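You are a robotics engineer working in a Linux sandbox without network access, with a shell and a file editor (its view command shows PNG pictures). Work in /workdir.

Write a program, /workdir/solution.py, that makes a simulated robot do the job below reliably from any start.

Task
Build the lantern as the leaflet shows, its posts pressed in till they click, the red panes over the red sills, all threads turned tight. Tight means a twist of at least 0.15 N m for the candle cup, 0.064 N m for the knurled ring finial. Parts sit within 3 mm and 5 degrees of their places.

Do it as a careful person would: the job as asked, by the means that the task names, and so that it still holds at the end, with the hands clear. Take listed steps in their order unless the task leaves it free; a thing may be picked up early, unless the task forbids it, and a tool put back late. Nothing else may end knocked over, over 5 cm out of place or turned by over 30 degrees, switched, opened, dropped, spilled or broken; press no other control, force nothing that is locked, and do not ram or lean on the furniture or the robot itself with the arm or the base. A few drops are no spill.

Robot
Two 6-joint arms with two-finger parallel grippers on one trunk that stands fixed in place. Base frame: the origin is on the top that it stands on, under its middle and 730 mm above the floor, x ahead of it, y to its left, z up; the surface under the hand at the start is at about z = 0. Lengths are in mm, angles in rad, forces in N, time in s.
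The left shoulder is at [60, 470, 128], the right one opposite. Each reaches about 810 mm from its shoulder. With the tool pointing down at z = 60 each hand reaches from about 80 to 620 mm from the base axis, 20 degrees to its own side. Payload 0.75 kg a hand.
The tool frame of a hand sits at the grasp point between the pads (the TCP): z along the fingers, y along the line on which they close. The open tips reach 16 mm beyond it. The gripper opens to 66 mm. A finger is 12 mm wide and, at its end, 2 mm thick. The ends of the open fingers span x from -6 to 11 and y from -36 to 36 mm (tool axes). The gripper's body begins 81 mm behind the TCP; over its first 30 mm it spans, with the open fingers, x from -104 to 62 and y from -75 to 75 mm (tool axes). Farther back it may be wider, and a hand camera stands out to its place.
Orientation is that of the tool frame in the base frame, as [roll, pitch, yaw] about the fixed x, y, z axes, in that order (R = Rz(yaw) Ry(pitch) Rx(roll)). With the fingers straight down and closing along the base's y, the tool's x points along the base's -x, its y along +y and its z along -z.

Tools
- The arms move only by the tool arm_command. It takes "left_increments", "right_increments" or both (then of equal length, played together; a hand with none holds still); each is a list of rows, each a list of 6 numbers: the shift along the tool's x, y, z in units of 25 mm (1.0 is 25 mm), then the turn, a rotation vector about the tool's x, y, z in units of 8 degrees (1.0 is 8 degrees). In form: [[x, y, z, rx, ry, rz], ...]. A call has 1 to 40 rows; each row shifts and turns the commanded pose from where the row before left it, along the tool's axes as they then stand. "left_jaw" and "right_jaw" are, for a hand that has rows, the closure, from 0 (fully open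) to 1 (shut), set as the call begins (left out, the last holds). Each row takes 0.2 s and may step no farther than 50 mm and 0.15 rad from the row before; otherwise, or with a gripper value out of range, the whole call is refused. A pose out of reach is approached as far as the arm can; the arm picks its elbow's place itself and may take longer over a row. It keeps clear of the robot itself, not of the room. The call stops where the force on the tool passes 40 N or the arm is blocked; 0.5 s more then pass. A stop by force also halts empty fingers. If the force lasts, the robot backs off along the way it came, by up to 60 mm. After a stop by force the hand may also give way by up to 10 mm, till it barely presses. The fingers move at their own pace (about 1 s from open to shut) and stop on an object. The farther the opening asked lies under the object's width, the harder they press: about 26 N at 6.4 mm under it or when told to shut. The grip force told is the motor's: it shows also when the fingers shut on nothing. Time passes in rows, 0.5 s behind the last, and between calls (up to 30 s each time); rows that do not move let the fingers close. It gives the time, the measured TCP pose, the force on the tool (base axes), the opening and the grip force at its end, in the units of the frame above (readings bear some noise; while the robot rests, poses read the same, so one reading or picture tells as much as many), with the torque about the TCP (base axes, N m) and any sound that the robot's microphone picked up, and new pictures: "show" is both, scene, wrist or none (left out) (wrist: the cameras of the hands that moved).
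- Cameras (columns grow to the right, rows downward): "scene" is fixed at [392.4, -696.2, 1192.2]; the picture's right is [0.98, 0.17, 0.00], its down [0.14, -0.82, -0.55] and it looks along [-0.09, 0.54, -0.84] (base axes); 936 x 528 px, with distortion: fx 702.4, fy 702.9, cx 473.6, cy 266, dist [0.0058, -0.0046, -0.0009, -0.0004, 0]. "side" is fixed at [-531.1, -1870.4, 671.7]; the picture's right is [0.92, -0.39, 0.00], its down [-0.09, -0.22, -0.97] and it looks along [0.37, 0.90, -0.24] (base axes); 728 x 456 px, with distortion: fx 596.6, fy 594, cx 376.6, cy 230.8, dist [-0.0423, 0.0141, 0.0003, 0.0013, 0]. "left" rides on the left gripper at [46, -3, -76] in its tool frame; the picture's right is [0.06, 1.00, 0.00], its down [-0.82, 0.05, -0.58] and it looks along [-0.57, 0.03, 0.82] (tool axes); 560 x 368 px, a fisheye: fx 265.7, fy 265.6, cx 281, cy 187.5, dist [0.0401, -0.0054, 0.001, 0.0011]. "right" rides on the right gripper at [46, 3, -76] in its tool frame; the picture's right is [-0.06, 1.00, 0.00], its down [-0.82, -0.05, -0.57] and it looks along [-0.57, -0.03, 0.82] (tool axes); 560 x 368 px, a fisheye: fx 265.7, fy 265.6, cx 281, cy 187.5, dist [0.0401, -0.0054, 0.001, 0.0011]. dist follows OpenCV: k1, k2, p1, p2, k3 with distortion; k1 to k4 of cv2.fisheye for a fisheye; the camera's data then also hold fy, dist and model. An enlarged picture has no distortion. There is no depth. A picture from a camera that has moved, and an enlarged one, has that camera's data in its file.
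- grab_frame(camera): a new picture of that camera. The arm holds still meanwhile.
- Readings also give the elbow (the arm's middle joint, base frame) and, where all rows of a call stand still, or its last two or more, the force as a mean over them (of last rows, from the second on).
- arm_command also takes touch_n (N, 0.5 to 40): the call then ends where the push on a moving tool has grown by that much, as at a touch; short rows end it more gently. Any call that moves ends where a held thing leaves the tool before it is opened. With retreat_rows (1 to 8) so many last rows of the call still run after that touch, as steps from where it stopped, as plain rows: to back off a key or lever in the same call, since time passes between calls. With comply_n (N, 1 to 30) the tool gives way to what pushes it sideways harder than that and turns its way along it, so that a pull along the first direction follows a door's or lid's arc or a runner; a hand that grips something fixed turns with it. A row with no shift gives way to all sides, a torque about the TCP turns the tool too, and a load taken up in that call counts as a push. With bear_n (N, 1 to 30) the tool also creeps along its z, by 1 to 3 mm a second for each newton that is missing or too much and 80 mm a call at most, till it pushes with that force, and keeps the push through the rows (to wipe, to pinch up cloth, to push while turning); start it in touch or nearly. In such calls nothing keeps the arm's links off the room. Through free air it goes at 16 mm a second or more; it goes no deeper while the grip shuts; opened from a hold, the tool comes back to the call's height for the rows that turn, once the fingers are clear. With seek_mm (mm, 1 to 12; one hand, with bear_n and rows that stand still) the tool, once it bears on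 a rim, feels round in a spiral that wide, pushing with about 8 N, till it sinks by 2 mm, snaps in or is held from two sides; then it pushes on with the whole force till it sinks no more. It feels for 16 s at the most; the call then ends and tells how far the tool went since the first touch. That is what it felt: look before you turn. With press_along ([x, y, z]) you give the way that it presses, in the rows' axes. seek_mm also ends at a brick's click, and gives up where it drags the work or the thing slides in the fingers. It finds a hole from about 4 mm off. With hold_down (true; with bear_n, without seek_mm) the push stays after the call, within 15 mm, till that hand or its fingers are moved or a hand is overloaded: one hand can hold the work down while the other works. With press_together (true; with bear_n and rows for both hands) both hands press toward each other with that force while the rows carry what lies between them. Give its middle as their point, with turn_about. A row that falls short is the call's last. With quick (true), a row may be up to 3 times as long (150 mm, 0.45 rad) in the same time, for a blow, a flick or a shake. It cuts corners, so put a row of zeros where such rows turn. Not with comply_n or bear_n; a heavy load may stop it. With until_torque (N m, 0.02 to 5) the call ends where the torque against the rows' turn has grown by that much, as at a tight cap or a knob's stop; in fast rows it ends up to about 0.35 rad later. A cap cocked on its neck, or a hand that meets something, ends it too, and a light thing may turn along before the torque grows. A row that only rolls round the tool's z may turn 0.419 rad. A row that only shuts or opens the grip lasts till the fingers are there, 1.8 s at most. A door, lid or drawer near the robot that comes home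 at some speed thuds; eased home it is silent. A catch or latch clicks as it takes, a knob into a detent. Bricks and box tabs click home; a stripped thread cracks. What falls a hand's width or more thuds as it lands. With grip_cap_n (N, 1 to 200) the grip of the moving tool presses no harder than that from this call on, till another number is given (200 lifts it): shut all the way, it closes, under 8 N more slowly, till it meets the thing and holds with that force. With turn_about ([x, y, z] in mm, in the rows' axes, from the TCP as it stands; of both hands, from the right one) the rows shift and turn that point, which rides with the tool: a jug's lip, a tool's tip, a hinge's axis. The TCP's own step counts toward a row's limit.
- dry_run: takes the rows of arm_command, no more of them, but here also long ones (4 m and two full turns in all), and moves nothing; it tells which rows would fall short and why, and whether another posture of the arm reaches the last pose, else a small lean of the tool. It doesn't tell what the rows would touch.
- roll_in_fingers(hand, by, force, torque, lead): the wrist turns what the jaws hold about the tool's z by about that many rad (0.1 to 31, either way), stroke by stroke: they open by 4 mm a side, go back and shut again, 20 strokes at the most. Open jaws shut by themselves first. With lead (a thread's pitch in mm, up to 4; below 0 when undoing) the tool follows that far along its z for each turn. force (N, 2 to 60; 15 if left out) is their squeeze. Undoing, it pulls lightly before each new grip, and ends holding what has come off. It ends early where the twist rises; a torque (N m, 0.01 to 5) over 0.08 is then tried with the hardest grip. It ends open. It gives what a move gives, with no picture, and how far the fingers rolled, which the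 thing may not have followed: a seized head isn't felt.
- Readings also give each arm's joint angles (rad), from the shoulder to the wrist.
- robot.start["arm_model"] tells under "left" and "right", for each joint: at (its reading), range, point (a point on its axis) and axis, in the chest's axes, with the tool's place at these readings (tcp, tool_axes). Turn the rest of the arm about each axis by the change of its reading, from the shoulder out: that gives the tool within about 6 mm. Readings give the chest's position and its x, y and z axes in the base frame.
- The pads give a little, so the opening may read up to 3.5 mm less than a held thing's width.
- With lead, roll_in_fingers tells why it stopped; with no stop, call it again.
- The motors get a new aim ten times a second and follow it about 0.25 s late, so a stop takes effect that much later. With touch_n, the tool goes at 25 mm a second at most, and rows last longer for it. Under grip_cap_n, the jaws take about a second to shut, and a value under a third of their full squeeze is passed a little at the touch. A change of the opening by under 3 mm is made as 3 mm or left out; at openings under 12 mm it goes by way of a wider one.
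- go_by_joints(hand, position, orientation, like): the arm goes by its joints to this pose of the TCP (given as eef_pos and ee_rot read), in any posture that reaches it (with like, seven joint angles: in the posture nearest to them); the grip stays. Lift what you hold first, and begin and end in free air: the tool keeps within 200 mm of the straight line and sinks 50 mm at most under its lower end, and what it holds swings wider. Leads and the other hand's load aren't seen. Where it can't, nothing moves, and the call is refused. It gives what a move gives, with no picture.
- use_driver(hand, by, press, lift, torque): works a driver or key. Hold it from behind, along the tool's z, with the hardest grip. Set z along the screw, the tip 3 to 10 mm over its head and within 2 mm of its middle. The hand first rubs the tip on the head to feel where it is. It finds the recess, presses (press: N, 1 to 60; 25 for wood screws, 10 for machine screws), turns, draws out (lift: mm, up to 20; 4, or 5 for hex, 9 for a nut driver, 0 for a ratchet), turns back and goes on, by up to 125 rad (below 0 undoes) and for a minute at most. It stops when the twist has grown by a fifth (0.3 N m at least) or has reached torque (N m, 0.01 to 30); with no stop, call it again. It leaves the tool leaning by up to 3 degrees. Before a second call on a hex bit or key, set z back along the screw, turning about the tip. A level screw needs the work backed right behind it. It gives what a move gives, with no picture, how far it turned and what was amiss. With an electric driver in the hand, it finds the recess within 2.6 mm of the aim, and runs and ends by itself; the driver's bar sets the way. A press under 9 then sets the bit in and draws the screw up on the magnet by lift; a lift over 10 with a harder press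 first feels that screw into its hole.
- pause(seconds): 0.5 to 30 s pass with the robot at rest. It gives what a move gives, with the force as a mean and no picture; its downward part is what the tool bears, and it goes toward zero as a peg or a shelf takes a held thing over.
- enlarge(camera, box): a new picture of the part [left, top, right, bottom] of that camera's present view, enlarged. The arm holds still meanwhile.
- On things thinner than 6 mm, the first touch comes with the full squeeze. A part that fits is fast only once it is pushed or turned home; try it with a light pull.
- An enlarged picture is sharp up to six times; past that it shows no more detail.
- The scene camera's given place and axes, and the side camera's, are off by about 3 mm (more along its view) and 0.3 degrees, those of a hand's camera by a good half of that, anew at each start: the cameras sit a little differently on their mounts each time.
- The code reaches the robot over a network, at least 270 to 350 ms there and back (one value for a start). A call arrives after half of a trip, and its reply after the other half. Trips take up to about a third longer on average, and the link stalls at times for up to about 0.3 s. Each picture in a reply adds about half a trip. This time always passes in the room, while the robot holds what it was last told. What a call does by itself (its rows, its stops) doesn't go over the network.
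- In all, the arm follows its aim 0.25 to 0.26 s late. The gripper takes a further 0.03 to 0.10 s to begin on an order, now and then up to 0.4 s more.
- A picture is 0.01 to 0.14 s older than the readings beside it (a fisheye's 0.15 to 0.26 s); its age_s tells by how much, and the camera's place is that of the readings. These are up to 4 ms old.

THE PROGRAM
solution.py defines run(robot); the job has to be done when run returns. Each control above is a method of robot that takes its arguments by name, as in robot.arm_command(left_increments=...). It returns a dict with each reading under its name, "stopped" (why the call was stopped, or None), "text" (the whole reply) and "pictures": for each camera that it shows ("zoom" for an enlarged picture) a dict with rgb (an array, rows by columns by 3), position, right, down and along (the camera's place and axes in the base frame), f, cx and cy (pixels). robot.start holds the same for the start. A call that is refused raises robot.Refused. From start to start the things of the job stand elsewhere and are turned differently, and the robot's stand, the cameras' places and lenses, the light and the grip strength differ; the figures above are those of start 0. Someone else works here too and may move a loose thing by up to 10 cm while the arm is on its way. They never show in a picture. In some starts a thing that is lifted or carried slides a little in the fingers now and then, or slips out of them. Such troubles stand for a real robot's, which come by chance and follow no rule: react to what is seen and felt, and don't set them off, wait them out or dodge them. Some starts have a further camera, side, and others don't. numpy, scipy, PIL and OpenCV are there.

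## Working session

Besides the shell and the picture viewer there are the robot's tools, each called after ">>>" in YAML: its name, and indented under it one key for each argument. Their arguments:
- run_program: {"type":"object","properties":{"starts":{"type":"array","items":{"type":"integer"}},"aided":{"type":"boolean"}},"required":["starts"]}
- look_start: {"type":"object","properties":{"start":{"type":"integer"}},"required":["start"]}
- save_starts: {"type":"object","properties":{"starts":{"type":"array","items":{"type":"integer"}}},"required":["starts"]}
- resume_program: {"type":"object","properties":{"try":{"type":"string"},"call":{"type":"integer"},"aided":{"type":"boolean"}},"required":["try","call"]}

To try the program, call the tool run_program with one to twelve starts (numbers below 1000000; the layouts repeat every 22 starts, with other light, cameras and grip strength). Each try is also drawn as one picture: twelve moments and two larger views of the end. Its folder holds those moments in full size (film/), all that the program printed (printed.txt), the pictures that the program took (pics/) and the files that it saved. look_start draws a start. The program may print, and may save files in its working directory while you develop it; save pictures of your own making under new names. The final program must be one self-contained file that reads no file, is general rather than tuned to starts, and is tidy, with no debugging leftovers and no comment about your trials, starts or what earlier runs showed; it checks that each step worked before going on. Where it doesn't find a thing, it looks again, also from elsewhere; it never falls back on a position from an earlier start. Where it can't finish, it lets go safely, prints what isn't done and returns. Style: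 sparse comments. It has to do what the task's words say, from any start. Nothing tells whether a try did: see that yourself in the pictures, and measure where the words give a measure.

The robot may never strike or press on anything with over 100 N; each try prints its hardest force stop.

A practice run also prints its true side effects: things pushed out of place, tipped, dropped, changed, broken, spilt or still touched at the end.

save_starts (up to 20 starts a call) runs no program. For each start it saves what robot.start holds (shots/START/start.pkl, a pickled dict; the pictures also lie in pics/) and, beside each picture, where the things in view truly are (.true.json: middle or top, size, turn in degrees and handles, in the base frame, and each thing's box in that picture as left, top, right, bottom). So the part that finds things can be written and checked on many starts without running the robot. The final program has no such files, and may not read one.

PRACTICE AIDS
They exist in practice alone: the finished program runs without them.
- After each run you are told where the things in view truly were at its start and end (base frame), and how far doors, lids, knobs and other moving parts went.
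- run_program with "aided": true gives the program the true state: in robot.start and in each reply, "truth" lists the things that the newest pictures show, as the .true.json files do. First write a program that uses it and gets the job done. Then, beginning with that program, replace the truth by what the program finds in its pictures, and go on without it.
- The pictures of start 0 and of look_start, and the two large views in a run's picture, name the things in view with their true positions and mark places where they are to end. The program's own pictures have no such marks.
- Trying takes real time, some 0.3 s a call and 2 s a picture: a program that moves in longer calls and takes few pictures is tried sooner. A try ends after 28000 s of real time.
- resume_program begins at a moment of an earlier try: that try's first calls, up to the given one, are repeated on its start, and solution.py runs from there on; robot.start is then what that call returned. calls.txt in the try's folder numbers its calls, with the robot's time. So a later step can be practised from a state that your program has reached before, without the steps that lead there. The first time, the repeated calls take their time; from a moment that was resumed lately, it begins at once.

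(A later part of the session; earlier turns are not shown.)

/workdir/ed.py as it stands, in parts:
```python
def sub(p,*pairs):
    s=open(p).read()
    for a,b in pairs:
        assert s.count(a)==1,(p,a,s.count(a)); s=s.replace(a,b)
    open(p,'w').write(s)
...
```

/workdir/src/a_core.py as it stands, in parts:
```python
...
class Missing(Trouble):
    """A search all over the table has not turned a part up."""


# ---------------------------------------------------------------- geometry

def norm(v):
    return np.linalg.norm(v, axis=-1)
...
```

```bash
cd /workdir && export OMP_NUM_THREADS=1 OPENBLAS_NUM_THREADS=1 && python - <<'E'
from ed import sub
sub('src/a_core.py',('''    """A search all over the table has not turned a part up."""
''','''    """A search all over the table has not turned a part up."""


class NoGrip(Trouble):
    """The fingers cannot take a part as it lies."""
'''))
E
cat t29.py; cat exp17.py; cat exp12.py; cat devtools.py; cat rec.py
```

```text
"""state of a 028 try at a call, with the fallen thing where it was last fitted"""
from sim import *
from runv import views
import os,sim
def fallen(k,n,rnd='028'):
    run='%s_start%d'%(rnd,k); d=rundir(run)
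    cp=max(c for c in (int(f[3:-4]) for f in os.listdir(d) if f.startswith('cp_')) if c<=n)
    j=restore(run,cp); t=[t for t in j.things if t.T is None or t.last is not None and not t.placed][-1]
    V,Fs=pickle.load(open(d+'/fits.pkl','rb'))
    t.T=[U for m,_,s,U,sc in Fs if m<=n and eval(s) is t.shape][-1]; t.sunk=0
    for a in j.arms:
        a.opening=66; a.held=None; at=np.array([350, np.sign(a.chain.shoulder[1]) * 340, 270]); a.q=a.solve(pose(down(heading(at - a.chain.shoulder), 15 * DEG), at))
    sides=sorted(range(6), key=lambda k: -abs(j.base.T[:3, :3] @ polar(1, (k * 60 + 30) * DEG) @ [1, 1.7, 0]))
    return j,t,(j.sockets[5] if t.kind is POSTS else j.pane_seat(sides[5]))
_p=Hands.plan
def plan(s,t,seat,*a):
    r=_p(s,t,seat,*a)
    if LOUD: print("   plan",t.name,t.centre.round(),t.T[:3,2].round(1),'->',seat.poses[0][:3,3].round(),seat.poses[0][:3,2].round(1),round(r[0],1),r[1] and r[1][0].name)
    return r
Hands.plan=plan; LOUD=0
CASES=((1,264),(4,321),(6,197),(11,202),(8,423),(15,226),(17,303),(19,339))
if __name__=='__main__':
  for k,n in eval(sys.argv[1]):
    LOUD=len(sys.argv)>2; j,t,seat=fallen(k,n); sim.OUT[:]=['']; t0=time.time(); print(k,t.centre.round(),t.T[:3,2].round(2),t.T[:3,0].round(2))
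    try: j.fetch([t],seat); print('  OK',sim.OUT,'%.0fs'%(time.time()-t0))
    except Trouble as e: print('  ',e,sim.OUT,'%.0fs'%(time.time()-t0))

LIMIT=4500
OUT=[]
def tell(name,tag='TRUTH'):
    r=REC[0].grab_frame(camera='scene')
    log(tag,[(t['name'][:5],np.round(t['centre']).tolist(),t.get('yaw'),t.get('tilt')) for t in r.get('truth',[]) if name in t['name']])
def from_truth(j,th):
    B=j.things[0].T
    for name,kind in (('dome',DOMES),('ring',RINGS),('candle',CANDLES),('cup',CUPS),('finial',FINIALS)):
        for t in [t for t in th if t['name'].endswith(name)][:1]:
            c=np.array(t['centre']); R=rz(t['yaw']*DEG if name!='candle' else (wrap(t['yaw']+45,180)-45)*DEG)@rx(t.get('tilt',0)*DEG)
            if name=='ring': R=B[:3,:3]@rz(30*DEG)
            j.things.append(Thing('x'+name,kind.shape,pose(R,c-R@kind.shape.middle),kind))
def drop(j,arm):
    name=arm.held.name.split()[-1]; log('DROP',arm.held.name,j.standing() and arm.held.centre.round())
    arm.grip(spare(arm.opening,8))
    with suppress(Trouble): arm.grip(0)
    j.free(arm); tell(name)
def get(j,parts,seat):
    try:
        for part in parts:
            if part.T is None: j.recover_part(part,seat)
        if all(p.T is None for p in parts): raise Missing('missing')
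        if not j.holder(): j.fetch([p for p in parts if p.T is not None],seat)
    except Trouble as e: OUT.append('%d:%s'%(REC[0]._n,str(e).replace('the ','')[:22])); raise
def body(robot):
    x,y,_=robot.start['left_eef_pos']; rng=np.random.default_rng(int(x*10)+SEED)
    posts=any(abs(x-a)+abs(y-b)<1 for a,b in POSTED)
    j=Job(robot); j.loose=[]; j.survey(); from_truth(j,robot.start['truth']); j.track(j.arms[1]); j.sockets=j.post_seats(); board=j.things[0]
    parts=[t for t in j.things if t.kind is (POSTS if posts else PANES)]; homes=[t.T for t in parts]
    dump={n:Seat(board,inv(board.T)@upright(12,p)) for n,p in (('right',(100,-850,80)),('left',apply(board.T,[275,420,40])))}
    when=rng.integers(1,5); seats=j.sockets if posts else [j.pane_seat(k) for k in sorted(range(6), key=lambda k: -abs(j.base.T[:3, :3] @ polar(1, (k * 60 + 30) * DEG) @ [1, 1.7, 0]))]
    if not posts: j.things+=[Thing('ghost',POST,s.poses[0]) for s in j.sockets]
    try:
        for k in range(5):
            seat=seats[k]
            if k==when:
                j.persist(get,j,parts,seats[k]); arm=j.holder()
                with suppress(Trouble): arm.slide(shift(polar(rng.uniform(5,14),rng.choice([0,np.pi])+rng.uniform(-1,1),rng.uniform(0,25)))@arm.tool())
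                drop(j,arm)
            if posts: j.persist(j.mount,'post',seat,j.press_home); parts=[p for p in parts if not p.placed]
            else:
                j.persist(get,j,parts,seat); arm=j.holder(); t=arm.held; parts.remove(t)
                try: j.bring(arm,dump[arm.name]); j.release(arm); arm.grip(66); j.things.remove(t)
                except Trouble:
                    j.free(arm)
                    if arm.held: j.put_aside(arm)
                    if arm.held: j.park(arm); j.release(arm); arm.grip(66); j.things.remove(t)
        for k in range(20):
            checkpoint(j,'fallen'); seat=seats[5 if posts else 4+k%2]
            j.persist(get,j,parts,seat); arm=j.holder(); OUT.append('GOT%d%s%d'%(REC[0]._n,arm.name[0],arm.opening)); log('GOT')
            try: j.bring(arm,seat); j.inspect(arm,j.lantern()); j.watch(arm,seat)
            except Trouble as e:
                OUT.append(str(e)[-25:]); j.free(arm)
                if not arm.held: continue
            for _ in range(30):
                H=homes[rng.integers(6) if posts or arm.name=='right' else 2]; way=(j.base.centre-H[:3,3])*[1,1,0]; f=rng.uniform(0,1)**1.5*(1-125/norm(way))
                T=shift(way*f+polar(12,rng.uniform(0,7),40+rng.uniform(0,30)+120*f))@H@pose(rz(f*rng.uniform(-2,2)))
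                if _>15: T[:3,3]=j.base.centre+polar(rng.uniform(150,190),rng.uniform(-3.3,-1.8),70)
                try: j.bring(arm,Seat(board,inv(board.T)@T@(parts[0].kind.turns if _<12 else upright(12,(0,0,0))))); break
                except Trouble: pass
            drop(j,arm)
    except Trouble as e: OUT.append('FAILED '+str(e)[:30]); tell('post' if posts else 'pane','END')
    except TimeoutError: pass
    finally: print('posts' if posts else 'panes','; '.join(OUT))
SEED=0
POSTED=[(363.2,209),(369.9,195.3),(315,161.7),(387.9,243.5)]

STOP=99; LIMIT=14000
_sills=Job.sort_sills
Job.sort_sills=lambda s:_sills(s) if s.first_red is None else None
_mount=Job.mount; MIS=[]
def mount(s,*a):
    try: return _mount(s,*a)
    except Trouble as e: MIS.append('%d:%s'%(REC[0]._n,str(e).replace('the ',''))); raise
Job.mount=mount
def body(robot):
    failed=[]
    if STATE: j=restore()
    else:
        j=Job(robot); j.done=0; j.prepare()
        for t in j.loose: log('FOUND',t.name,None if t.T is None else (t.centre.round(),round(np.arccos(np.clip(t.T[2,2],-1,1))/DEG)))
        checkpoint(j,'survey')
    try:
        for k,step in enumerate(j.steps()):
            if j.done<=k<STOP:
                if step[0]=='candle' and failed: continue
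                log('STEP',k,step[0])
                try: j.persist(j.mount,*step)
                except Trouble as e:
                    failed.append(step[0]); log('FAILED',step[0],e); j.stand_back()
                    if len(failed)>1 or step[0] in ('post','crown ring','dome'): break
                j.done=k+1; checkpoint(j,step[0])
        j.stand_back()
    finally: print('FAILED' if failed else 'OK',failed,j.done,'; '.join(MIS))

# ======================================================================== DEV
import resource, time, pickle, base64, zlib, sys, traceback, io
np.set_printoptions(precision=2,suppress=True,linewidth=220)
LOG=open('log.txt','w'); REC=[None]; STATE=None; T0=time.time()
def log(*a):
    print('[%d]'%(REC[0]._n if REC[0] else -1),*a,file=LOG,flush=True)
def fmt(d): return np.round(np.r_[d[:3],d[3:]/DEG],1)
_look=Bench.look
def look(self,arm,points=None,marks=None):
    T0=arm.tool(); v=_look(self,arm,points,marks)
    log('  look',arm.name,'zoom' if points is not None else '','%.2f/%.2f'%(LASTFIT[0].score,LASTFIT[0].proof),'' if v.placed else 'UNPLACED','corr',fmt(gap(T0,arm.tool())),'sd',fmt(np.sqrt(np.diag(carry(v.cov,np.eye(4),shift(T0[:3,3]))))))
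    v.log[1]=v.T; return v
Bench.look=look
NAMES={id(v):k for k,v in list(globals().items()) if isinstance(v,(Shape,Kind))}
NAMES[id(FINGERS[0])]='FINGERS[0]'; NAMES[id(FINGERS[1])]='FINGERS[1]'
LASTFIT=[None]; FITS=[]; QUIET=[]; VIEWS=[]
_fit=Fit.__init__
def fit_init(self,view,things,*a,**k):
    _fit(self,view,things,*a,**k); views=[view]; LASTFIT[0]=self
    if len(things)==1 and hasattr(views[0],'n') and not QUIET and sys._getframe(2).f_code.co_name!='look':
        log('    fit',NAMES[id(things[0][0])],'score %.2f/%.2f n %d'%(self.score,self.proof,self.count),'x',fmt(self.x),'sd',fmt(np.sqrt(np.diag(self.cov))))
        FITS.append((views[-1].n,views[-1].T,NAMES[id(things[0][0])],self.T,self.score))
Fit.__init__=fit_init
def trace(cls,*names):
    for name in names:
        def wrap_(f,name=name):
            def g(self,*a,**k):
                t=time.process_time(); log('>',name,*[getattr(x,'name','') for x in a])
                try: return f(self,*a,**k)
                except Trouble as e: log('! trouble in',name,e); raise
                finally:
                    if time.process_time()-t>8: log('<',name,'cpu %.1f'%(time.process_time()-t))
            return g
        if hasattr(cls,name): setattr(cls,name,wrap_(getattr(cls,name)))
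trace(Bench,'travel','vantage'); trace(Hands,'take','bring','let_go','line_up','insert','lower','lay_out','set_down')
_settle=Arm.settle
def settle(self,T,point=PAD,*a,**k):
    n=REC[0]._n; r=_settle(self,T,point,*a,**k)
    log('   settle','calls',REC[0]._n-n,'left',fmt(gap(T@shift(point),self.tool()@shift(point)))); return r
Arm.settle=settle
_read=Arm.read
def read(self,reply):
    _read(self,reply)
    if reply.get('stopped') or reply.get('heard'): log('   !!',self.name,'stopped:',reply.get('stopped'),'heard:',reply.get('heard'))
Arm.read=read
_fw=fit_widely
def fit_widely(*a): LASTFIT[0]=_fw(*a); return LASTFIT[0]
_watch=Hands.watch
def watch(self,arm,seat):
    T=_watch(self,arm,seat); R=seat.poses[0][:3,:3] if arm.held.kind is PANES else np.eye(3); e=seat.error(T); P=carry(arm.hold_doubt,T,pose(R,T[:3,3]))
    log('  SEEN',arm.held.name,fmt(np.r_[e[:3]@R,e[3:]@R]),'+-',np.sqrt(np.diag(P))[:3].round(1),'from',(unit(T[:3,3]-self.other(arm).lens.T[:3,3])@R).round(1),'F',np.round(arm.reply[arm.name+'_contact_force']))
    return T
Hands.watch=watch
def logged(cls,name,show):
    f=getattr(cls,name)
    def g(self,*a,**k):
        r=f(self,*a,**k); log('  ='+name,*show(self,r,*a)); return r
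    setattr(cls,name,g)
trace(Job,'verify','sight_in','recover_part','face_wick','press_home','bear_down','screw_down','mount','sort_panes','sort_sills','ready_finial','ready_cup','track')
trace(Hands,'approach','hand_over','put_aside','free','withdraw'); trace(Finder,'search','confirm'); trace(Spanner,'tighten')
logged(Job,'sight_in',lambda s,r,t,seat,*a:(t.name,r,t.T is not None and fmt(seat.error(t.T))))
logged(Spanner,'measure',lambda s,r,*a:('%.2f'%r,))
logged(CupSpanner,'feel',lambda s,r,*a:('%.2f'%r,))
logged(Arm,'grip',lambda s,r,*a:(s.name,a,s.opening))
logged(Job,'redness',lambda s,r,*a:(r,))
logged(Job,'track',lambda s,r,*a:(fmt(gap(s.things[0].T@pose(rz(30*DEG)),s.base.T)),))
logged(Hands,'take',lambda s,r,t,arm,G,w:(t.name,arm.name,'lean %.0f'%(np.arccos(np.clip(-G[2,2],-1,1))/DEG),'w',arm.opening,'hold',fmt(gap(inv(G),arm.hold))))
logged(Spanner,'swing',lambda s,r,*a:('%.2f'%(s.arm.reply[s.arm.name+'_torque']+np.cross((s.arm.tool()[:3,3]-s.thing.centre)/1000,s.arm.reply[s.arm.name+'_contact_force']))[2],'w',s.arm.opening,np.round(s.arm.reply[s.arm.name+'_contact_force'])))
logged(CupSpanner,'stroke',lambda s,r,h:(r,'%.1f'%(s.yaws[0]-s.yaw),'lean %.0f'%(s.lean/DEG),'%.2f'%(s.idle(s.yaw)+s.TWIST)))
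logged(FinialSpanner,'stroke',lambda s,r,h:(r,'%.1f'%(s.yaws[0]-s.yaw),'lean %.0f'%(s.lean/DEG),'%d'%s.closing))
_lh=FinialSpanner.loop_heading
def loop_heading(s):
    QUIET.append(1); r=_lh(s); QUIET.pop(); log('  =lag','%.2f'%wrap((s.headings or [r])[-1]-r,np.pi)); return r
FinialSpanner.loop_heading=loop_heading
logged(Hands,'enters',lambda s,r,a,seat:(a.held.name,r))
def short(r): return [l for l in r['text'].split('\n') if not l.startswith(('right','chest','left','clock'))]
_pic=Bench.picture
def picture(self,arm,points=None):
    v=_pic(self,arm,points); v.n=REC[0]._n; v.log=[v.n,v.T,[(NAMES[id(s)],U,m) for s,U,m in v.blockers],[(t.name,NAMES[id(t.shape)],t.T,t.firm,t.placed) for t in self.standing()]]; VIEWS.append(v.log); return v
Bench.picture=picture
_g=Finder.guesses
def guesses(self,view,thing,*a):
    QUIET.append(1); r=_g(self,view,thing,*a); QUIET.pop()
    log('   guesses',thing.name,' '.join('%.2f/%.2f%s'%(f.proof,f.score,np.round(apply(f.T,thing.shape.middle)).astype(int).tolist()) for f in r[:2]))
    if r: FITS.append((view.n,view.T,NAMES[id(thing.shape)],r[0].T,r[0].score))
    return r
Finder.guesses=guesses
_ag=Finder.agreed
def agreed(self,thing,*a):
    QUIET.append(1); r=_ag(self,thing,*a); QUIET.pop(); log('  =agreed',thing.name,'%.2f'%r[0],apply(r[1],thing.shape.middle).round()); return r
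Finder.agreed=agreed
CLASSES={c.__name__:c for c in (Job,Arm,Chain,View,Thing,Seat)}
class Saver(pickle.Pickler):
    def persistent_id(self,o):
        if isinstance(o,Recorder): return 'REC[0]'
        if isinstance(o,(Shape,Kind)): return NAMES[id(o)]
        if isinstance(o,type) and o.__name__ in CLASSES: return o.__name__
        if isinstance(o,np.ndarray) and o.dtype==np.uint8 and o.size>9999: return 'None'
class Loader(pickle.Unpickler):
    def persistent_load(self,name): return eval(name)
def checkpoint(job,label):
    b=io.BytesIO(); Saver(b,2).dump(job); n=REC[0]._n
    open('cp_%d.txt'%n,'w').write(base64.b64encode(zlib.compress(b.getvalue())).decode()); log('CHECKPOINT',label,'cpu %.0f'%time.process_time(),'real %.0f'%(time.time()-T0),'rss',resource.getrusage(0).ru_maxrss//1024)
    pickle.dump((VIEWS,FITS),open('fits.pkl','wb'))
def restore(): return Loader(io.BytesIO(zlib.decompress(base64.b64decode(STATE[1])))).load()
def run(robot):
    robot=Recorder(robot); REC[0]=robot
    if STATE: robot._n=STATE[0]
    try: body(robot)
    except Exception: traceback.print_exc(file=LOG); LOG.flush(); print(traceback.format_exc()[-300:])
    pickle.dump((VIEWS,FITS),open('fits.pkl','wb')); log('cpu',time.process_time())

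LAST=[None]
class Recorder:
    def __init__(self, robot):
        import pickle
        self._r=robot; self.start=robot.start; self.Refused=robot.Refused; self._n=0; self._p=pickle
        self._f=open('log.pkl','wb'); self._dump('start',{},robot.start,0); self.note=None
    def _dump(self,name,kw,r,dt):
        r=dict(r)
        if r.get('pictures'):
            r['pictures']={c:{**p,'rgb':cv2.imencode('.jpg',np.ascontiguousarray(p['rgb'][...,::-1]),[cv2.IMWRITE_JPEG_QUALITY,97,cv2.IMWRITE_JPEG_SAMPLING_FACTOR,cv2.IMWRITE_JPEG_SAMPLING_FACTOR_444])[1].tobytes()} for c,p in r['pictures'].items()}
        self._p.dump(dict(n=self._n,name=name,kw=kw,r=r,dt=dt,note=getattr(self,'note',None) if self._n else None),self._f); self._f.flush()
    def __getattr__(self,name):
        if name=='note': return None
        f=getattr(self._r,name)
        def g(**kw):
            t=time.time()
            if t-T0>LIMIT: raise TimeoutError('time')
            r=f(**kw); self._n+=1; LAST[0]=r; self._dump(name,kw,r,time.time()-t); return r
        return g
```

```bash
cd /workdir && cat src/e_arm.py src/f_kinds.py
```

```text
# ---------------------------------------------------------------- the arms

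JAW, FINGER_TIP, PAD = 66.0, 16.0, np.array([2.5, 0, 11.0])
JOINT_LOW = np.array([-2.6, -0.9, 0.5, -2.3, 0.25, -2.9])
JOINT_HIGH = np.array([2.6, 1.33, 2.65, 2.3, 2.1, 2.9])
JOINT_PLAY = np.array([[0, 3], [-1, 13], [-3, 10], [0, 3], [0, 5], [0, 5]]) * 1e-3  # middle and half width
JOINT_JITTER = np.array([1.2, 2.5, 2.5, 2, 2.5, 3]) * 1e-3
JOINT_GIVE = 1 / np.array([100, 265, 260, 40, 120, 20]) * 1e-3  # rad per N mm
SUBSETS = grid(*[(0, 1)] * 6)


def finger_shape(side):
    s = Shape()
    cuts = [[(x, side * (0.075 * (FINGER_TIP - z) + y), z) for x in xs for y in (0, thick)] for z, xs, thick in (
        (FINGER_TIP, (-3.5, 8.5), 2), (-30, (-17, 18), 17), (-40, (-20, 21), 20), (-45, (-22, 26), 20),
        (-53, (-24, 27.5), 20), (-62, (-22, 22), 20), (-82, (-18, 20), 20))]
    s.solid(np.vstack(cuts[:3]))
    s.solid(np.vstack(cuts[2:]))
    return s.done()


def blocks_shape(spacing, *blocks):
    s = Shape()
    for block in blocks:
        s.solid(grid(*block) if len(block) == 3 else block)
    return s.done(spacing)


FINGERS = finger_shape(1), finger_shape(-1)
PALM = blocks_shape(18, ((-27, 27), (-78, 78), (-110, -79)), ((27, 63), (-12, 12), (-96, -66)),
                    ((-105, -27), (-32, 32), (-136, -81)), ((-36, 30), (-36, 36), (-232, -110)))
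FOREARM = blocks_shape(40, ((-30, 30), (-42, 42), (-25, 300)))
UPPER_ARM = blocks_shape(45, np.vstack([rectangle(28, 38, 60), grid((-84, 30), (-40, 40), (265, 330))]))
ARM_SHAPES = [UPPER_ARM, FOREARM, PALM, *FINGERS]


class Chain:
    """Kinematics of one arm: waist, shoulder, elbow and a wrist of three joints."""

    def __init__(self, model, chest):
        self.shoulder, elbow, wrist = apply(chest, np.array(model['point'])[[1, 3, 5]])
        self.upper, self.fore = norm(elbow - self.shoulder), norm(wrist - elbow)
        self.hand = norm(apply(chest, model['tcp']) - wrist)

    def frames(self, q):
        waist = rz(q[..., 0])
        upper = pose(waist @ ry(q[..., 1]), self.shoulder)
        fore = upper @ pose(ry(q[..., 2]), EZ * self.upper)
        wrist = pose(rz(q[..., 3]) @ ry(q[..., 4]) @ rz(q[..., 5]), EZ * self.fore)
        return upper, fore, fore @ wrist @ shift(EZ * self.hand)

    def fk(self, q):
        return self.frames(q)[2]

    def ik(self, T):
        d = T[..., :3, 3] - self.hand * T[..., :3, 2] - self.shoulder
        a, b, c = self.upper, self.fore, norm(d)
        bend = np.arccos(np.clip((c * c - a * a - b * b) / (2 * a * b), -1, 1))
        lift = np.arccos(d[..., 2] / c) - np.arctan2(b * np.sin(bend), a + b * np.cos(bend))
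        W = (rz(heading(d)) @ ry(lift + bend)).swapaxes(-1, -2) @ T[..., :3, :3]
        return np.stack([heading(d), lift, bend, heading(W[..., 2]), np.arccos(np.clip(W[..., 2, 2], -1, 1)),
                         np.arctan2(W[..., 2, 1], -W[..., 2, 0])], -1)


def within_limits(q, slack=0.0):
    return ((q > JOINT_LOW - slack) & (q < JOINT_HIGH + slack)).all(-1)


class Arm:
    """One arm. It learns where it truly is from its camera, and how far its joints trail their aims."""

    ERRORS = np.array([0.03, 0.015, 0.015, 0.05, 0.02, 0.06, 7, 7, 1.5, 2, 2, 2, 0.004, 0.004, 0.004])

    def __init__(self, robot, name, heard):
        self.robot, self.name, start = robot, name, robot.start
        self.chain = Chain(start['arm_model'][name], pose(np.array(start['chest axes']).T, start['chest position']))
        self.foot, self.heard = shift(self.chain.shoulder * [1, 1, 0]), heard
        self.read(start)
        self.aim = self.q.copy()
        self.play, self.play_doubt = JOINT_PLAY.copy(), np.eye(2) * np.full((6, 1, 1), 0.003 ** 2)
        self.lens = View(start['pictures'][name])
        self.mount = inv(self.chain.fk(self.q)) @ self.lens.T
        self.held, self.hold, self.first_hold, self.hold_doubt, self.least_opening = None, None, None, None, 0.0
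        self.forget()

    def forget(self):
        self.errors, self.doubt, self.sightings, self.bias = np.zeros(15), np.diag(self.ERRORS ** 2), [], np.eye(4)

    def read(self, reply):
        self.reply = reply
        self.heard.update((reply.get('heard') or '').replace(',', ' ').split())
        T = pose(Rotation.from_euler('xyz', reply[self.name + '_ee_rot']).as_matrix(), reply[self.name + '_eef_pos'])
        self.q, self.opening = self.chain.ik(T), reply[self.name + '_grip_width']

    def frames(self, q=None):
        q = self.q if q is None else q
        return [self.bias @ shift(self.errors[6:9]) @ T for T in self.chain.frames(q + self.errors[:6])]

    def tool(self, q=None):
        return self.frames(q)[2]

    def solve(self, T):
        return self.chain.ik(inv(self.bias @ shift(self.errors[6:9])) @ T) - self.errors[:6]

    def jacobian(self, point=PAD):
        return gap(self.tool() @ shift(point), self.tool(self.q + 1e-5 * np.eye(6)) @ shift(point)).T / 1e-5

    def parts(self, q=None, opening=None):
        upper, fore, tool = self.frames(q)
        half = EY * (self.opening if opening is None else opening) / 2
        return list(zip(ARM_SHAPES, (upper, fore, tool, tool @ shift(half), tool @ shift(-half))))

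    def bulk(self, q=None):
        return self.parts(q) + ([(self.held.shape, self.tool(q) @ self.hold)] if self.held else [])

    def camera_on_tool(self):
        return pose(rot(self.errors[12:]), self.errors[9:12]) @ self.mount

    def camera_tool(self, q, errors):
        """The tool's pose as it would follow from its camera's, for a set of errors."""
        T = shift(errors[..., 6:9]) @ self.chain.fk(q + errors[..., :6])
        return T @ pose(rot(errors[..., 12:]), errors[..., 9:12])

    def slopes(self, q):
        T = self.camera_tool(q, self.errors)
        nudged = self.camera_tool(q[..., None, :], self.errors + 1e-5 * np.eye(15))
        return T, gap(T[..., None, :, :], nudged).swapaxes(-1, -2) / 1e-5

    def spread(self):
        """How far the camera may be from where it is thought to be."""
        J = self.slopes(self.q)[1]
        return np.sqrt(np.diag(J @ self.doubt @ J.T) + np.repeat([1.2, 0.005], 3) ** 2)

    def learn(self, camera, info):
        """Takes in a measured pose of the camera."""
        cov = np.linalg.inv(info + np.diag(np.repeat([50, 0.3], 3) ** -2.0)) + np.diag(np.repeat([0.5, 0.002], 3) ** 2)
        alike = [s for s in self.sightings if np.abs(s[0] - self.q).max() < 0.08]
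        self.sightings = [s for s in self.sightings if all(s is not a for a in alike[1:])]
        self.sightings.append((self.q, camera @ inv(self.mount), np.linalg.inv(cov)))
        q, seen, W = (np.array(v) for v in zip(*self.sightings))
        for _ in range(4):
            T, J = self.slopes(q)
            e = gap(T, seen)
            trust = 1 / (1 + np.einsum('ni,nij,nj->n', e, W, e) / 30)
            JW = J.swapaxes(1, 2) @ W * trust[:, None, None]
            self.doubt = np.linalg.inv((JW @ J).sum(0) + np.diag(self.ERRORS ** -2))
            self.errors = self.errors + self.doubt @ ((JW @ e[..., None]).sum(0)[:, 0] - self.errors / self.ERRORS ** 2)
        self.bias = camera @ inv(self.camera_tool(self.q, self.errors) @ self.mount)

    def steps(self, path, pace):
        """A path of joint angles, from here on, cut into even steps of about pace millimetres."""
        path = np.vstack([self.q, path])
        fine = np.vstack([path[:1]] + [np.linspace(a, b, 9)[1:] for a, b in zip(path[:-1], path[1:])])
        T = self.chain.fk(fine)
        d = gap(T[:-1], T[1:])
        size = np.max([norm(d[:, :3]), 300 * norm(d[:, 3:]), 200 * np.abs(np.diff(fine, axis=0)).max(1)], 0)
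        along = np.r_[0, np.cumsum(size + 1e-9)]
        at = np.linspace(0, along[-1], int(along[-1] / pace) + 2)
        return np.stack([np.interp(at, along, v) for v in fine.T], 1)

    def send(self, aims, jaw=None, **options):
        """Gives the arm a row of aims."""
        aims = [*aims, aims[-1], aims[-1]]
        if jaw is not None:
            options[self.name + '_jaw'] = float(np.clip(1 - jaw / JAW, 0, 1))
        while aims:
            turn = self.chain.fk(np.array([self.aim, aims[0]]))
            d = gap(*turn)
            count = int(max(norm(d[:3]) / 45, norm(d[3:]) / 0.14)) + 1
            aims[:1] = np.linspace(self.aim, aims[0], count + 1)[1:]
            T = self.chain.fk(np.array([self.aim] + aims[:40]))
            D = inv(T[:-1]) @ T[1:]
            rows = np.c_[D[:, :3, 3] / 25, rotvec(D[:, :3, :3]) / (8 * DEG)]
            fits = (norm(rows[:, :3]) < 1.9) & (norm(rows[:, 3:]) * 8 * DEG < 0.145)
            count = len(rows) if fits.all() else int(np.argmin(fits))
            self.read(self.robot.arm_command(**{self.name + '_increments': rows[:count].tolist()}, **options))
            self.aim, aims = aims[count - 1], aims[count:]
            if self.reply['stopped']:
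                self.aim = self.q.copy()
                raise Trouble('the %s arm was %s' % (self.name, self.reply['stopped']))
            if 'out of reach' in self.reply['text']:
                wish, self.aim = self.aim, np.clip(self.aim, *(self.q + self.lead(self.q, way) for way in (-1, 1)))
                if np.abs(wish - self.aim).max() > 0.08:
                    raise Trouble('the %s arm fell short' % self.name)
            if self.held and self.opening < self.least_opening:
                raise Trouble('the %s slipped' % self.held.name)

    def lead(self, q, way):
        """How far each aim has to lie ahead of its joint to move it one way (1) or the other (-1)."""
        reach = norm((self.chain.fk(q)[..., :3, 3] - self.chain.shoulder)[..., :2])
        weight = np.multiply.outer(np.maximum(reach - 280, 0), [0, 4e-5, 0, 0, 0, 0])
        return self.play[:, 0] - weight + way * (self.play[:, 1] + weight)

    def learn_play(self, before, way):
        gone = self.q - before
        miss = self.aim - self.q - self.lead(self.q, way)
        stuck = way * gone < 0.001
        miss = np.clip(miss + 0.002 * way * stuck, -0.03, 0.03)
        drift = np.minimum(0.0004 + 0.02 * np.abs(gone).max(), 0.005)
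        P = self.play_doubt + np.diag([drift, 0.25 * drift]) ** 2
        h = np.c_[np.ones(6), way] * ((np.abs(way) == 1) & (~stuck | (way * miss > 0)))[:, None]
        Ph = np.einsum('jab,jb->ja', P, h)
        gain = Ph / ((Ph * h).sum(1) + JOINT_JITTER ** 2)[:, None]
        self.play = np.maximum(self.play + gain * miss[:, None], [-1, 0.001])
        self.play_doubt = P - gain[:, :, None] * Ph[:, None, :]

    def follow(self, path, pace=26, push=None, free=True, **options):
        """Moves along a path of joint angles, each aim led by its joint's play; push is a force to end with."""
        Q, before, ways = self.steps(path, pace), self.q, [np.zeros(6)]
        for step in np.diff(Q, axis=0):
            ways.append(np.clip(ways[-1] + step / 0.002, -1, 1))
        aims = Q + self.lead(Q, np.array(ways[1:2] + ways[1:]))
        if push is not None:
            load = JOINT_GIVE * (push @ self.jacobian()[:3])
            load += self.lead(Q[-1], np.clip(load / 0.004, -1, 1))
            aims = np.vstack([aims, np.linspace(aims[-1], Q[-1] + load, int(norm(push) / 3) + 2)[1:]])
        self.send(aims, **options)
        if free and push is None:
            self.learn_play(before, ways[-1])

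    def nudge(self, change, learn=True):
        """Turns some joints a little, while the aims of the others rest within their play."""
        before, way = self.q, np.sign(change)
        taut = before + self.lead(before, 0.6 * way)
        self.send(np.linspace(taut, before + change + self.lead(before, way), int(np.abs(change).max() / 0.008) + 3))
        if learn:
            self.learn_play(before, np.where(np.abs(self.q - before) > 0.005, np.sign(self.q - before), way))

    def settle(self, T, point=PAD, above=0.0, within=(0.7, 1.8, 0.7 * DEG), tries=7):
        """Creeps up on pose T, by as few joints as will do; within: across, in height, in angle at a point of the tool.

        With above, it stays that much higher, at a place from which the shoulder alone lowers it through T."""
        for attempt in range(tries):
            J, W = self.jacobian(point), np.diag(1 / np.repeat(within, (2, 1, 3)))
            e = gap(self.tool() @ shift(point), T @ shift(point))
            if above:
                W[:2, 2] = -J[:2, 1] / J[2, 1] / within[0]
                e = e + J[:, 1] / J[2, 1] * above
            A, e = W @ J * SUBSETS[:, None], W @ e
            changes = np.linalg.pinv(A) @ e * SUBSETS
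            left = norm(np.einsum('sij,sj->si', A, changes) - e) ** 2 + 0.5 * ((A * JOINT_JITTER) ** 2).sum((1, 2))
            change = changes[left.argmin()]
            if np.abs(e).max() < 1 or not change.any():
                return
            self.nudge(change / max(np.abs(change).max() / 0.1, 1))

    def dip(self, depth):
        """Lowers the tool by the shoulder alone, so that it keeps its place across."""
        self.nudge(np.eye(6)[1] * depth / -self.jacobian(self.hold[:3, 3])[2, 1], learn=False)

    def line(self, T):
        """Joint angles along the straight way to pose T."""
        here = self.tool()
        d = gap(here, T)
        count = int(max(norm(d[:3]) / 10, norm(d[3:]) / 0.05)) + 1
        Q = self.solve(moved(here, np.linspace(0, 1, count + 1)[1:, None] * d))
        if not within_limits(Q, 0.12).all() or np.abs(np.diff(np.vstack([self.q, Q]), axis=0)).max() > 0.6:
            raise Trouble('the %s arm cannot reach there' % self.name)
        return Q

    def slide(self, T, pace=12, **options):
        self.follow(self.line(T), pace, **options)

    def grip(self, opening, force=200):
        self.send([self.aim], jaw=opening, grip_cap_n=force)


# ---------------------------------------------------------------- how each kind of part is gripped

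UNFIT = 100.0


class Kind:
    """A kind of part: the ways, (tilt, roll), in which it may be laid down, and others in which it may lie.

    grips: (width, yaws, contacts, cost), where cost(lean, contact) rates a grip for placing.
    spin: how far it may roll unseen."""

    def __init__(self, shape, turns, safe, likely, *grips, spin=0.0):
        def ways(tilts, step):
            return [rz(yaw * DEG) @ rx(tilt * DEG) @ rz(roll * DEG) for tilt, roll in tilts
                    for yaw in range(0, 360 if tilt % 180 else 360 // turns, step)]

        self.spin = covariance(spin * np.eye(6)[5])
        self.shape, self.turns, self.grips = shape, pose(rz(around(turns))), []
        self.lies, self.rests = ways(safe, 45), ways(safe + likely, 15)
        for width, yaws, contacts, cost in grips:
            for yaw, lean in grid(yaws, range(-170, 181, 10)):
                for contact in contacts:
                    G = pose(down(yaw * DEG, lean * DEG), contact) @ shift(-PAD)
                    P, half = apply(inv(G), shape.points), EY * (width / 2 + 1)
                    room = PALM.distance(P, 9) - 6, FINGERS[0].distance(P - half, 9), FINGERS[1].distance(P + half, 9)
                    if np.min(room) > 0 and cost(lean, contact) < np.inf:
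                        self.grips.append((G, width, cost(lean, contact)))


def prefer(value, best, low, high, rate):
    return rate * abs(value - best) if low <= value <= high else UNFIT


def on_axis(*heights):
    return [(0, 0, z) for z in heights]


POSTS = Kind(POST, 6, [(0, 0), (90, 0)], [(80, 0), (100, 0)],
             (18.4, [30], on_axis(102, 80, 56, 32),
              lambda lean, at: prefer(lean, 20, 0, 60, 0.1) + prefer(at[2], 102, 50, 110, 0.05)), spin=0.3)
PANES = Kind(PANE, 2, [(90, 90)], [(0, 0), (20, 0), (40, 90), (52, 90), (65, 68), (65, 90), (65, 112), (78, 90),
                                   (70, 0), (90, 0), (90, 35), (90, 68)],
             (2, [90], [(0, y, z) for y in (-12, 0, 12) for z in (91, 50, 15)],
              lambda lean, at: prefer(lean, 10, -60, 60, 0.03) + prefer(at[2], 91, 80, 100, 0) + abs(at[1]) / 12),
             (58, [0], on_axis(90, 50, 25),
              lambda lean, at: 9 + prefer(lean, 20, -60, 70, 0.03) + prefer(at[2], 90, 80, 100, 0)),
             (58, [0], [(-8, 0, z) for z in (50, 25)], lambda lean, at: UNFIT if 70 <= lean <= 110 else np.inf))
CUPS = Kind(CUP, 24, [(0, 0), (48, 0)], [(180, 0)],
            (44.4, [0], on_axis(22), lambda lean, at: prefer(lean, 10, -40, 50, 0.05)))
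CANDLES = Kind(CANDLE, 24, [(0, 0), (90, 0)], [(180, 0)],
               (36, [0], on_axis(32, 12),
                lambda lean, at: prefer(lean, 20, -60, 70, 0.04) + prefer(at[2], 32, 30, 40, 0)))
RINGS = Kind(RING, 6, [(0, 0)], [],
             (11.35, [0], [(0, side * SILL_CIRCLE, 6.5) for side in (1, -1)],
              lambda lean, at: prefer(lean, 10, -40, 50, 0.05)))
DOMES = Kind(DOME, 6, [(0, 0)], [(8, 0)],
             (23.8, [0, 20, 40], on_axis(77), lambda lean, at: prefer(lean, 25, -30, 80, 0.04)))
FINIALS = Kind(FINIAL, 2, [(0, 0), (104, 0), (97, 35), (97, -35)], [(88, 90)],
               (24.2, range(0, 180, 15), on_axis(8), lambda lean, at: prefer(lean, 45, -30, 95, 0.03)),
               (28.4, [90], [(0, y, 28) for y in (-2, 2)], lambda lean, at: UNFIT), spin=0.3)
```

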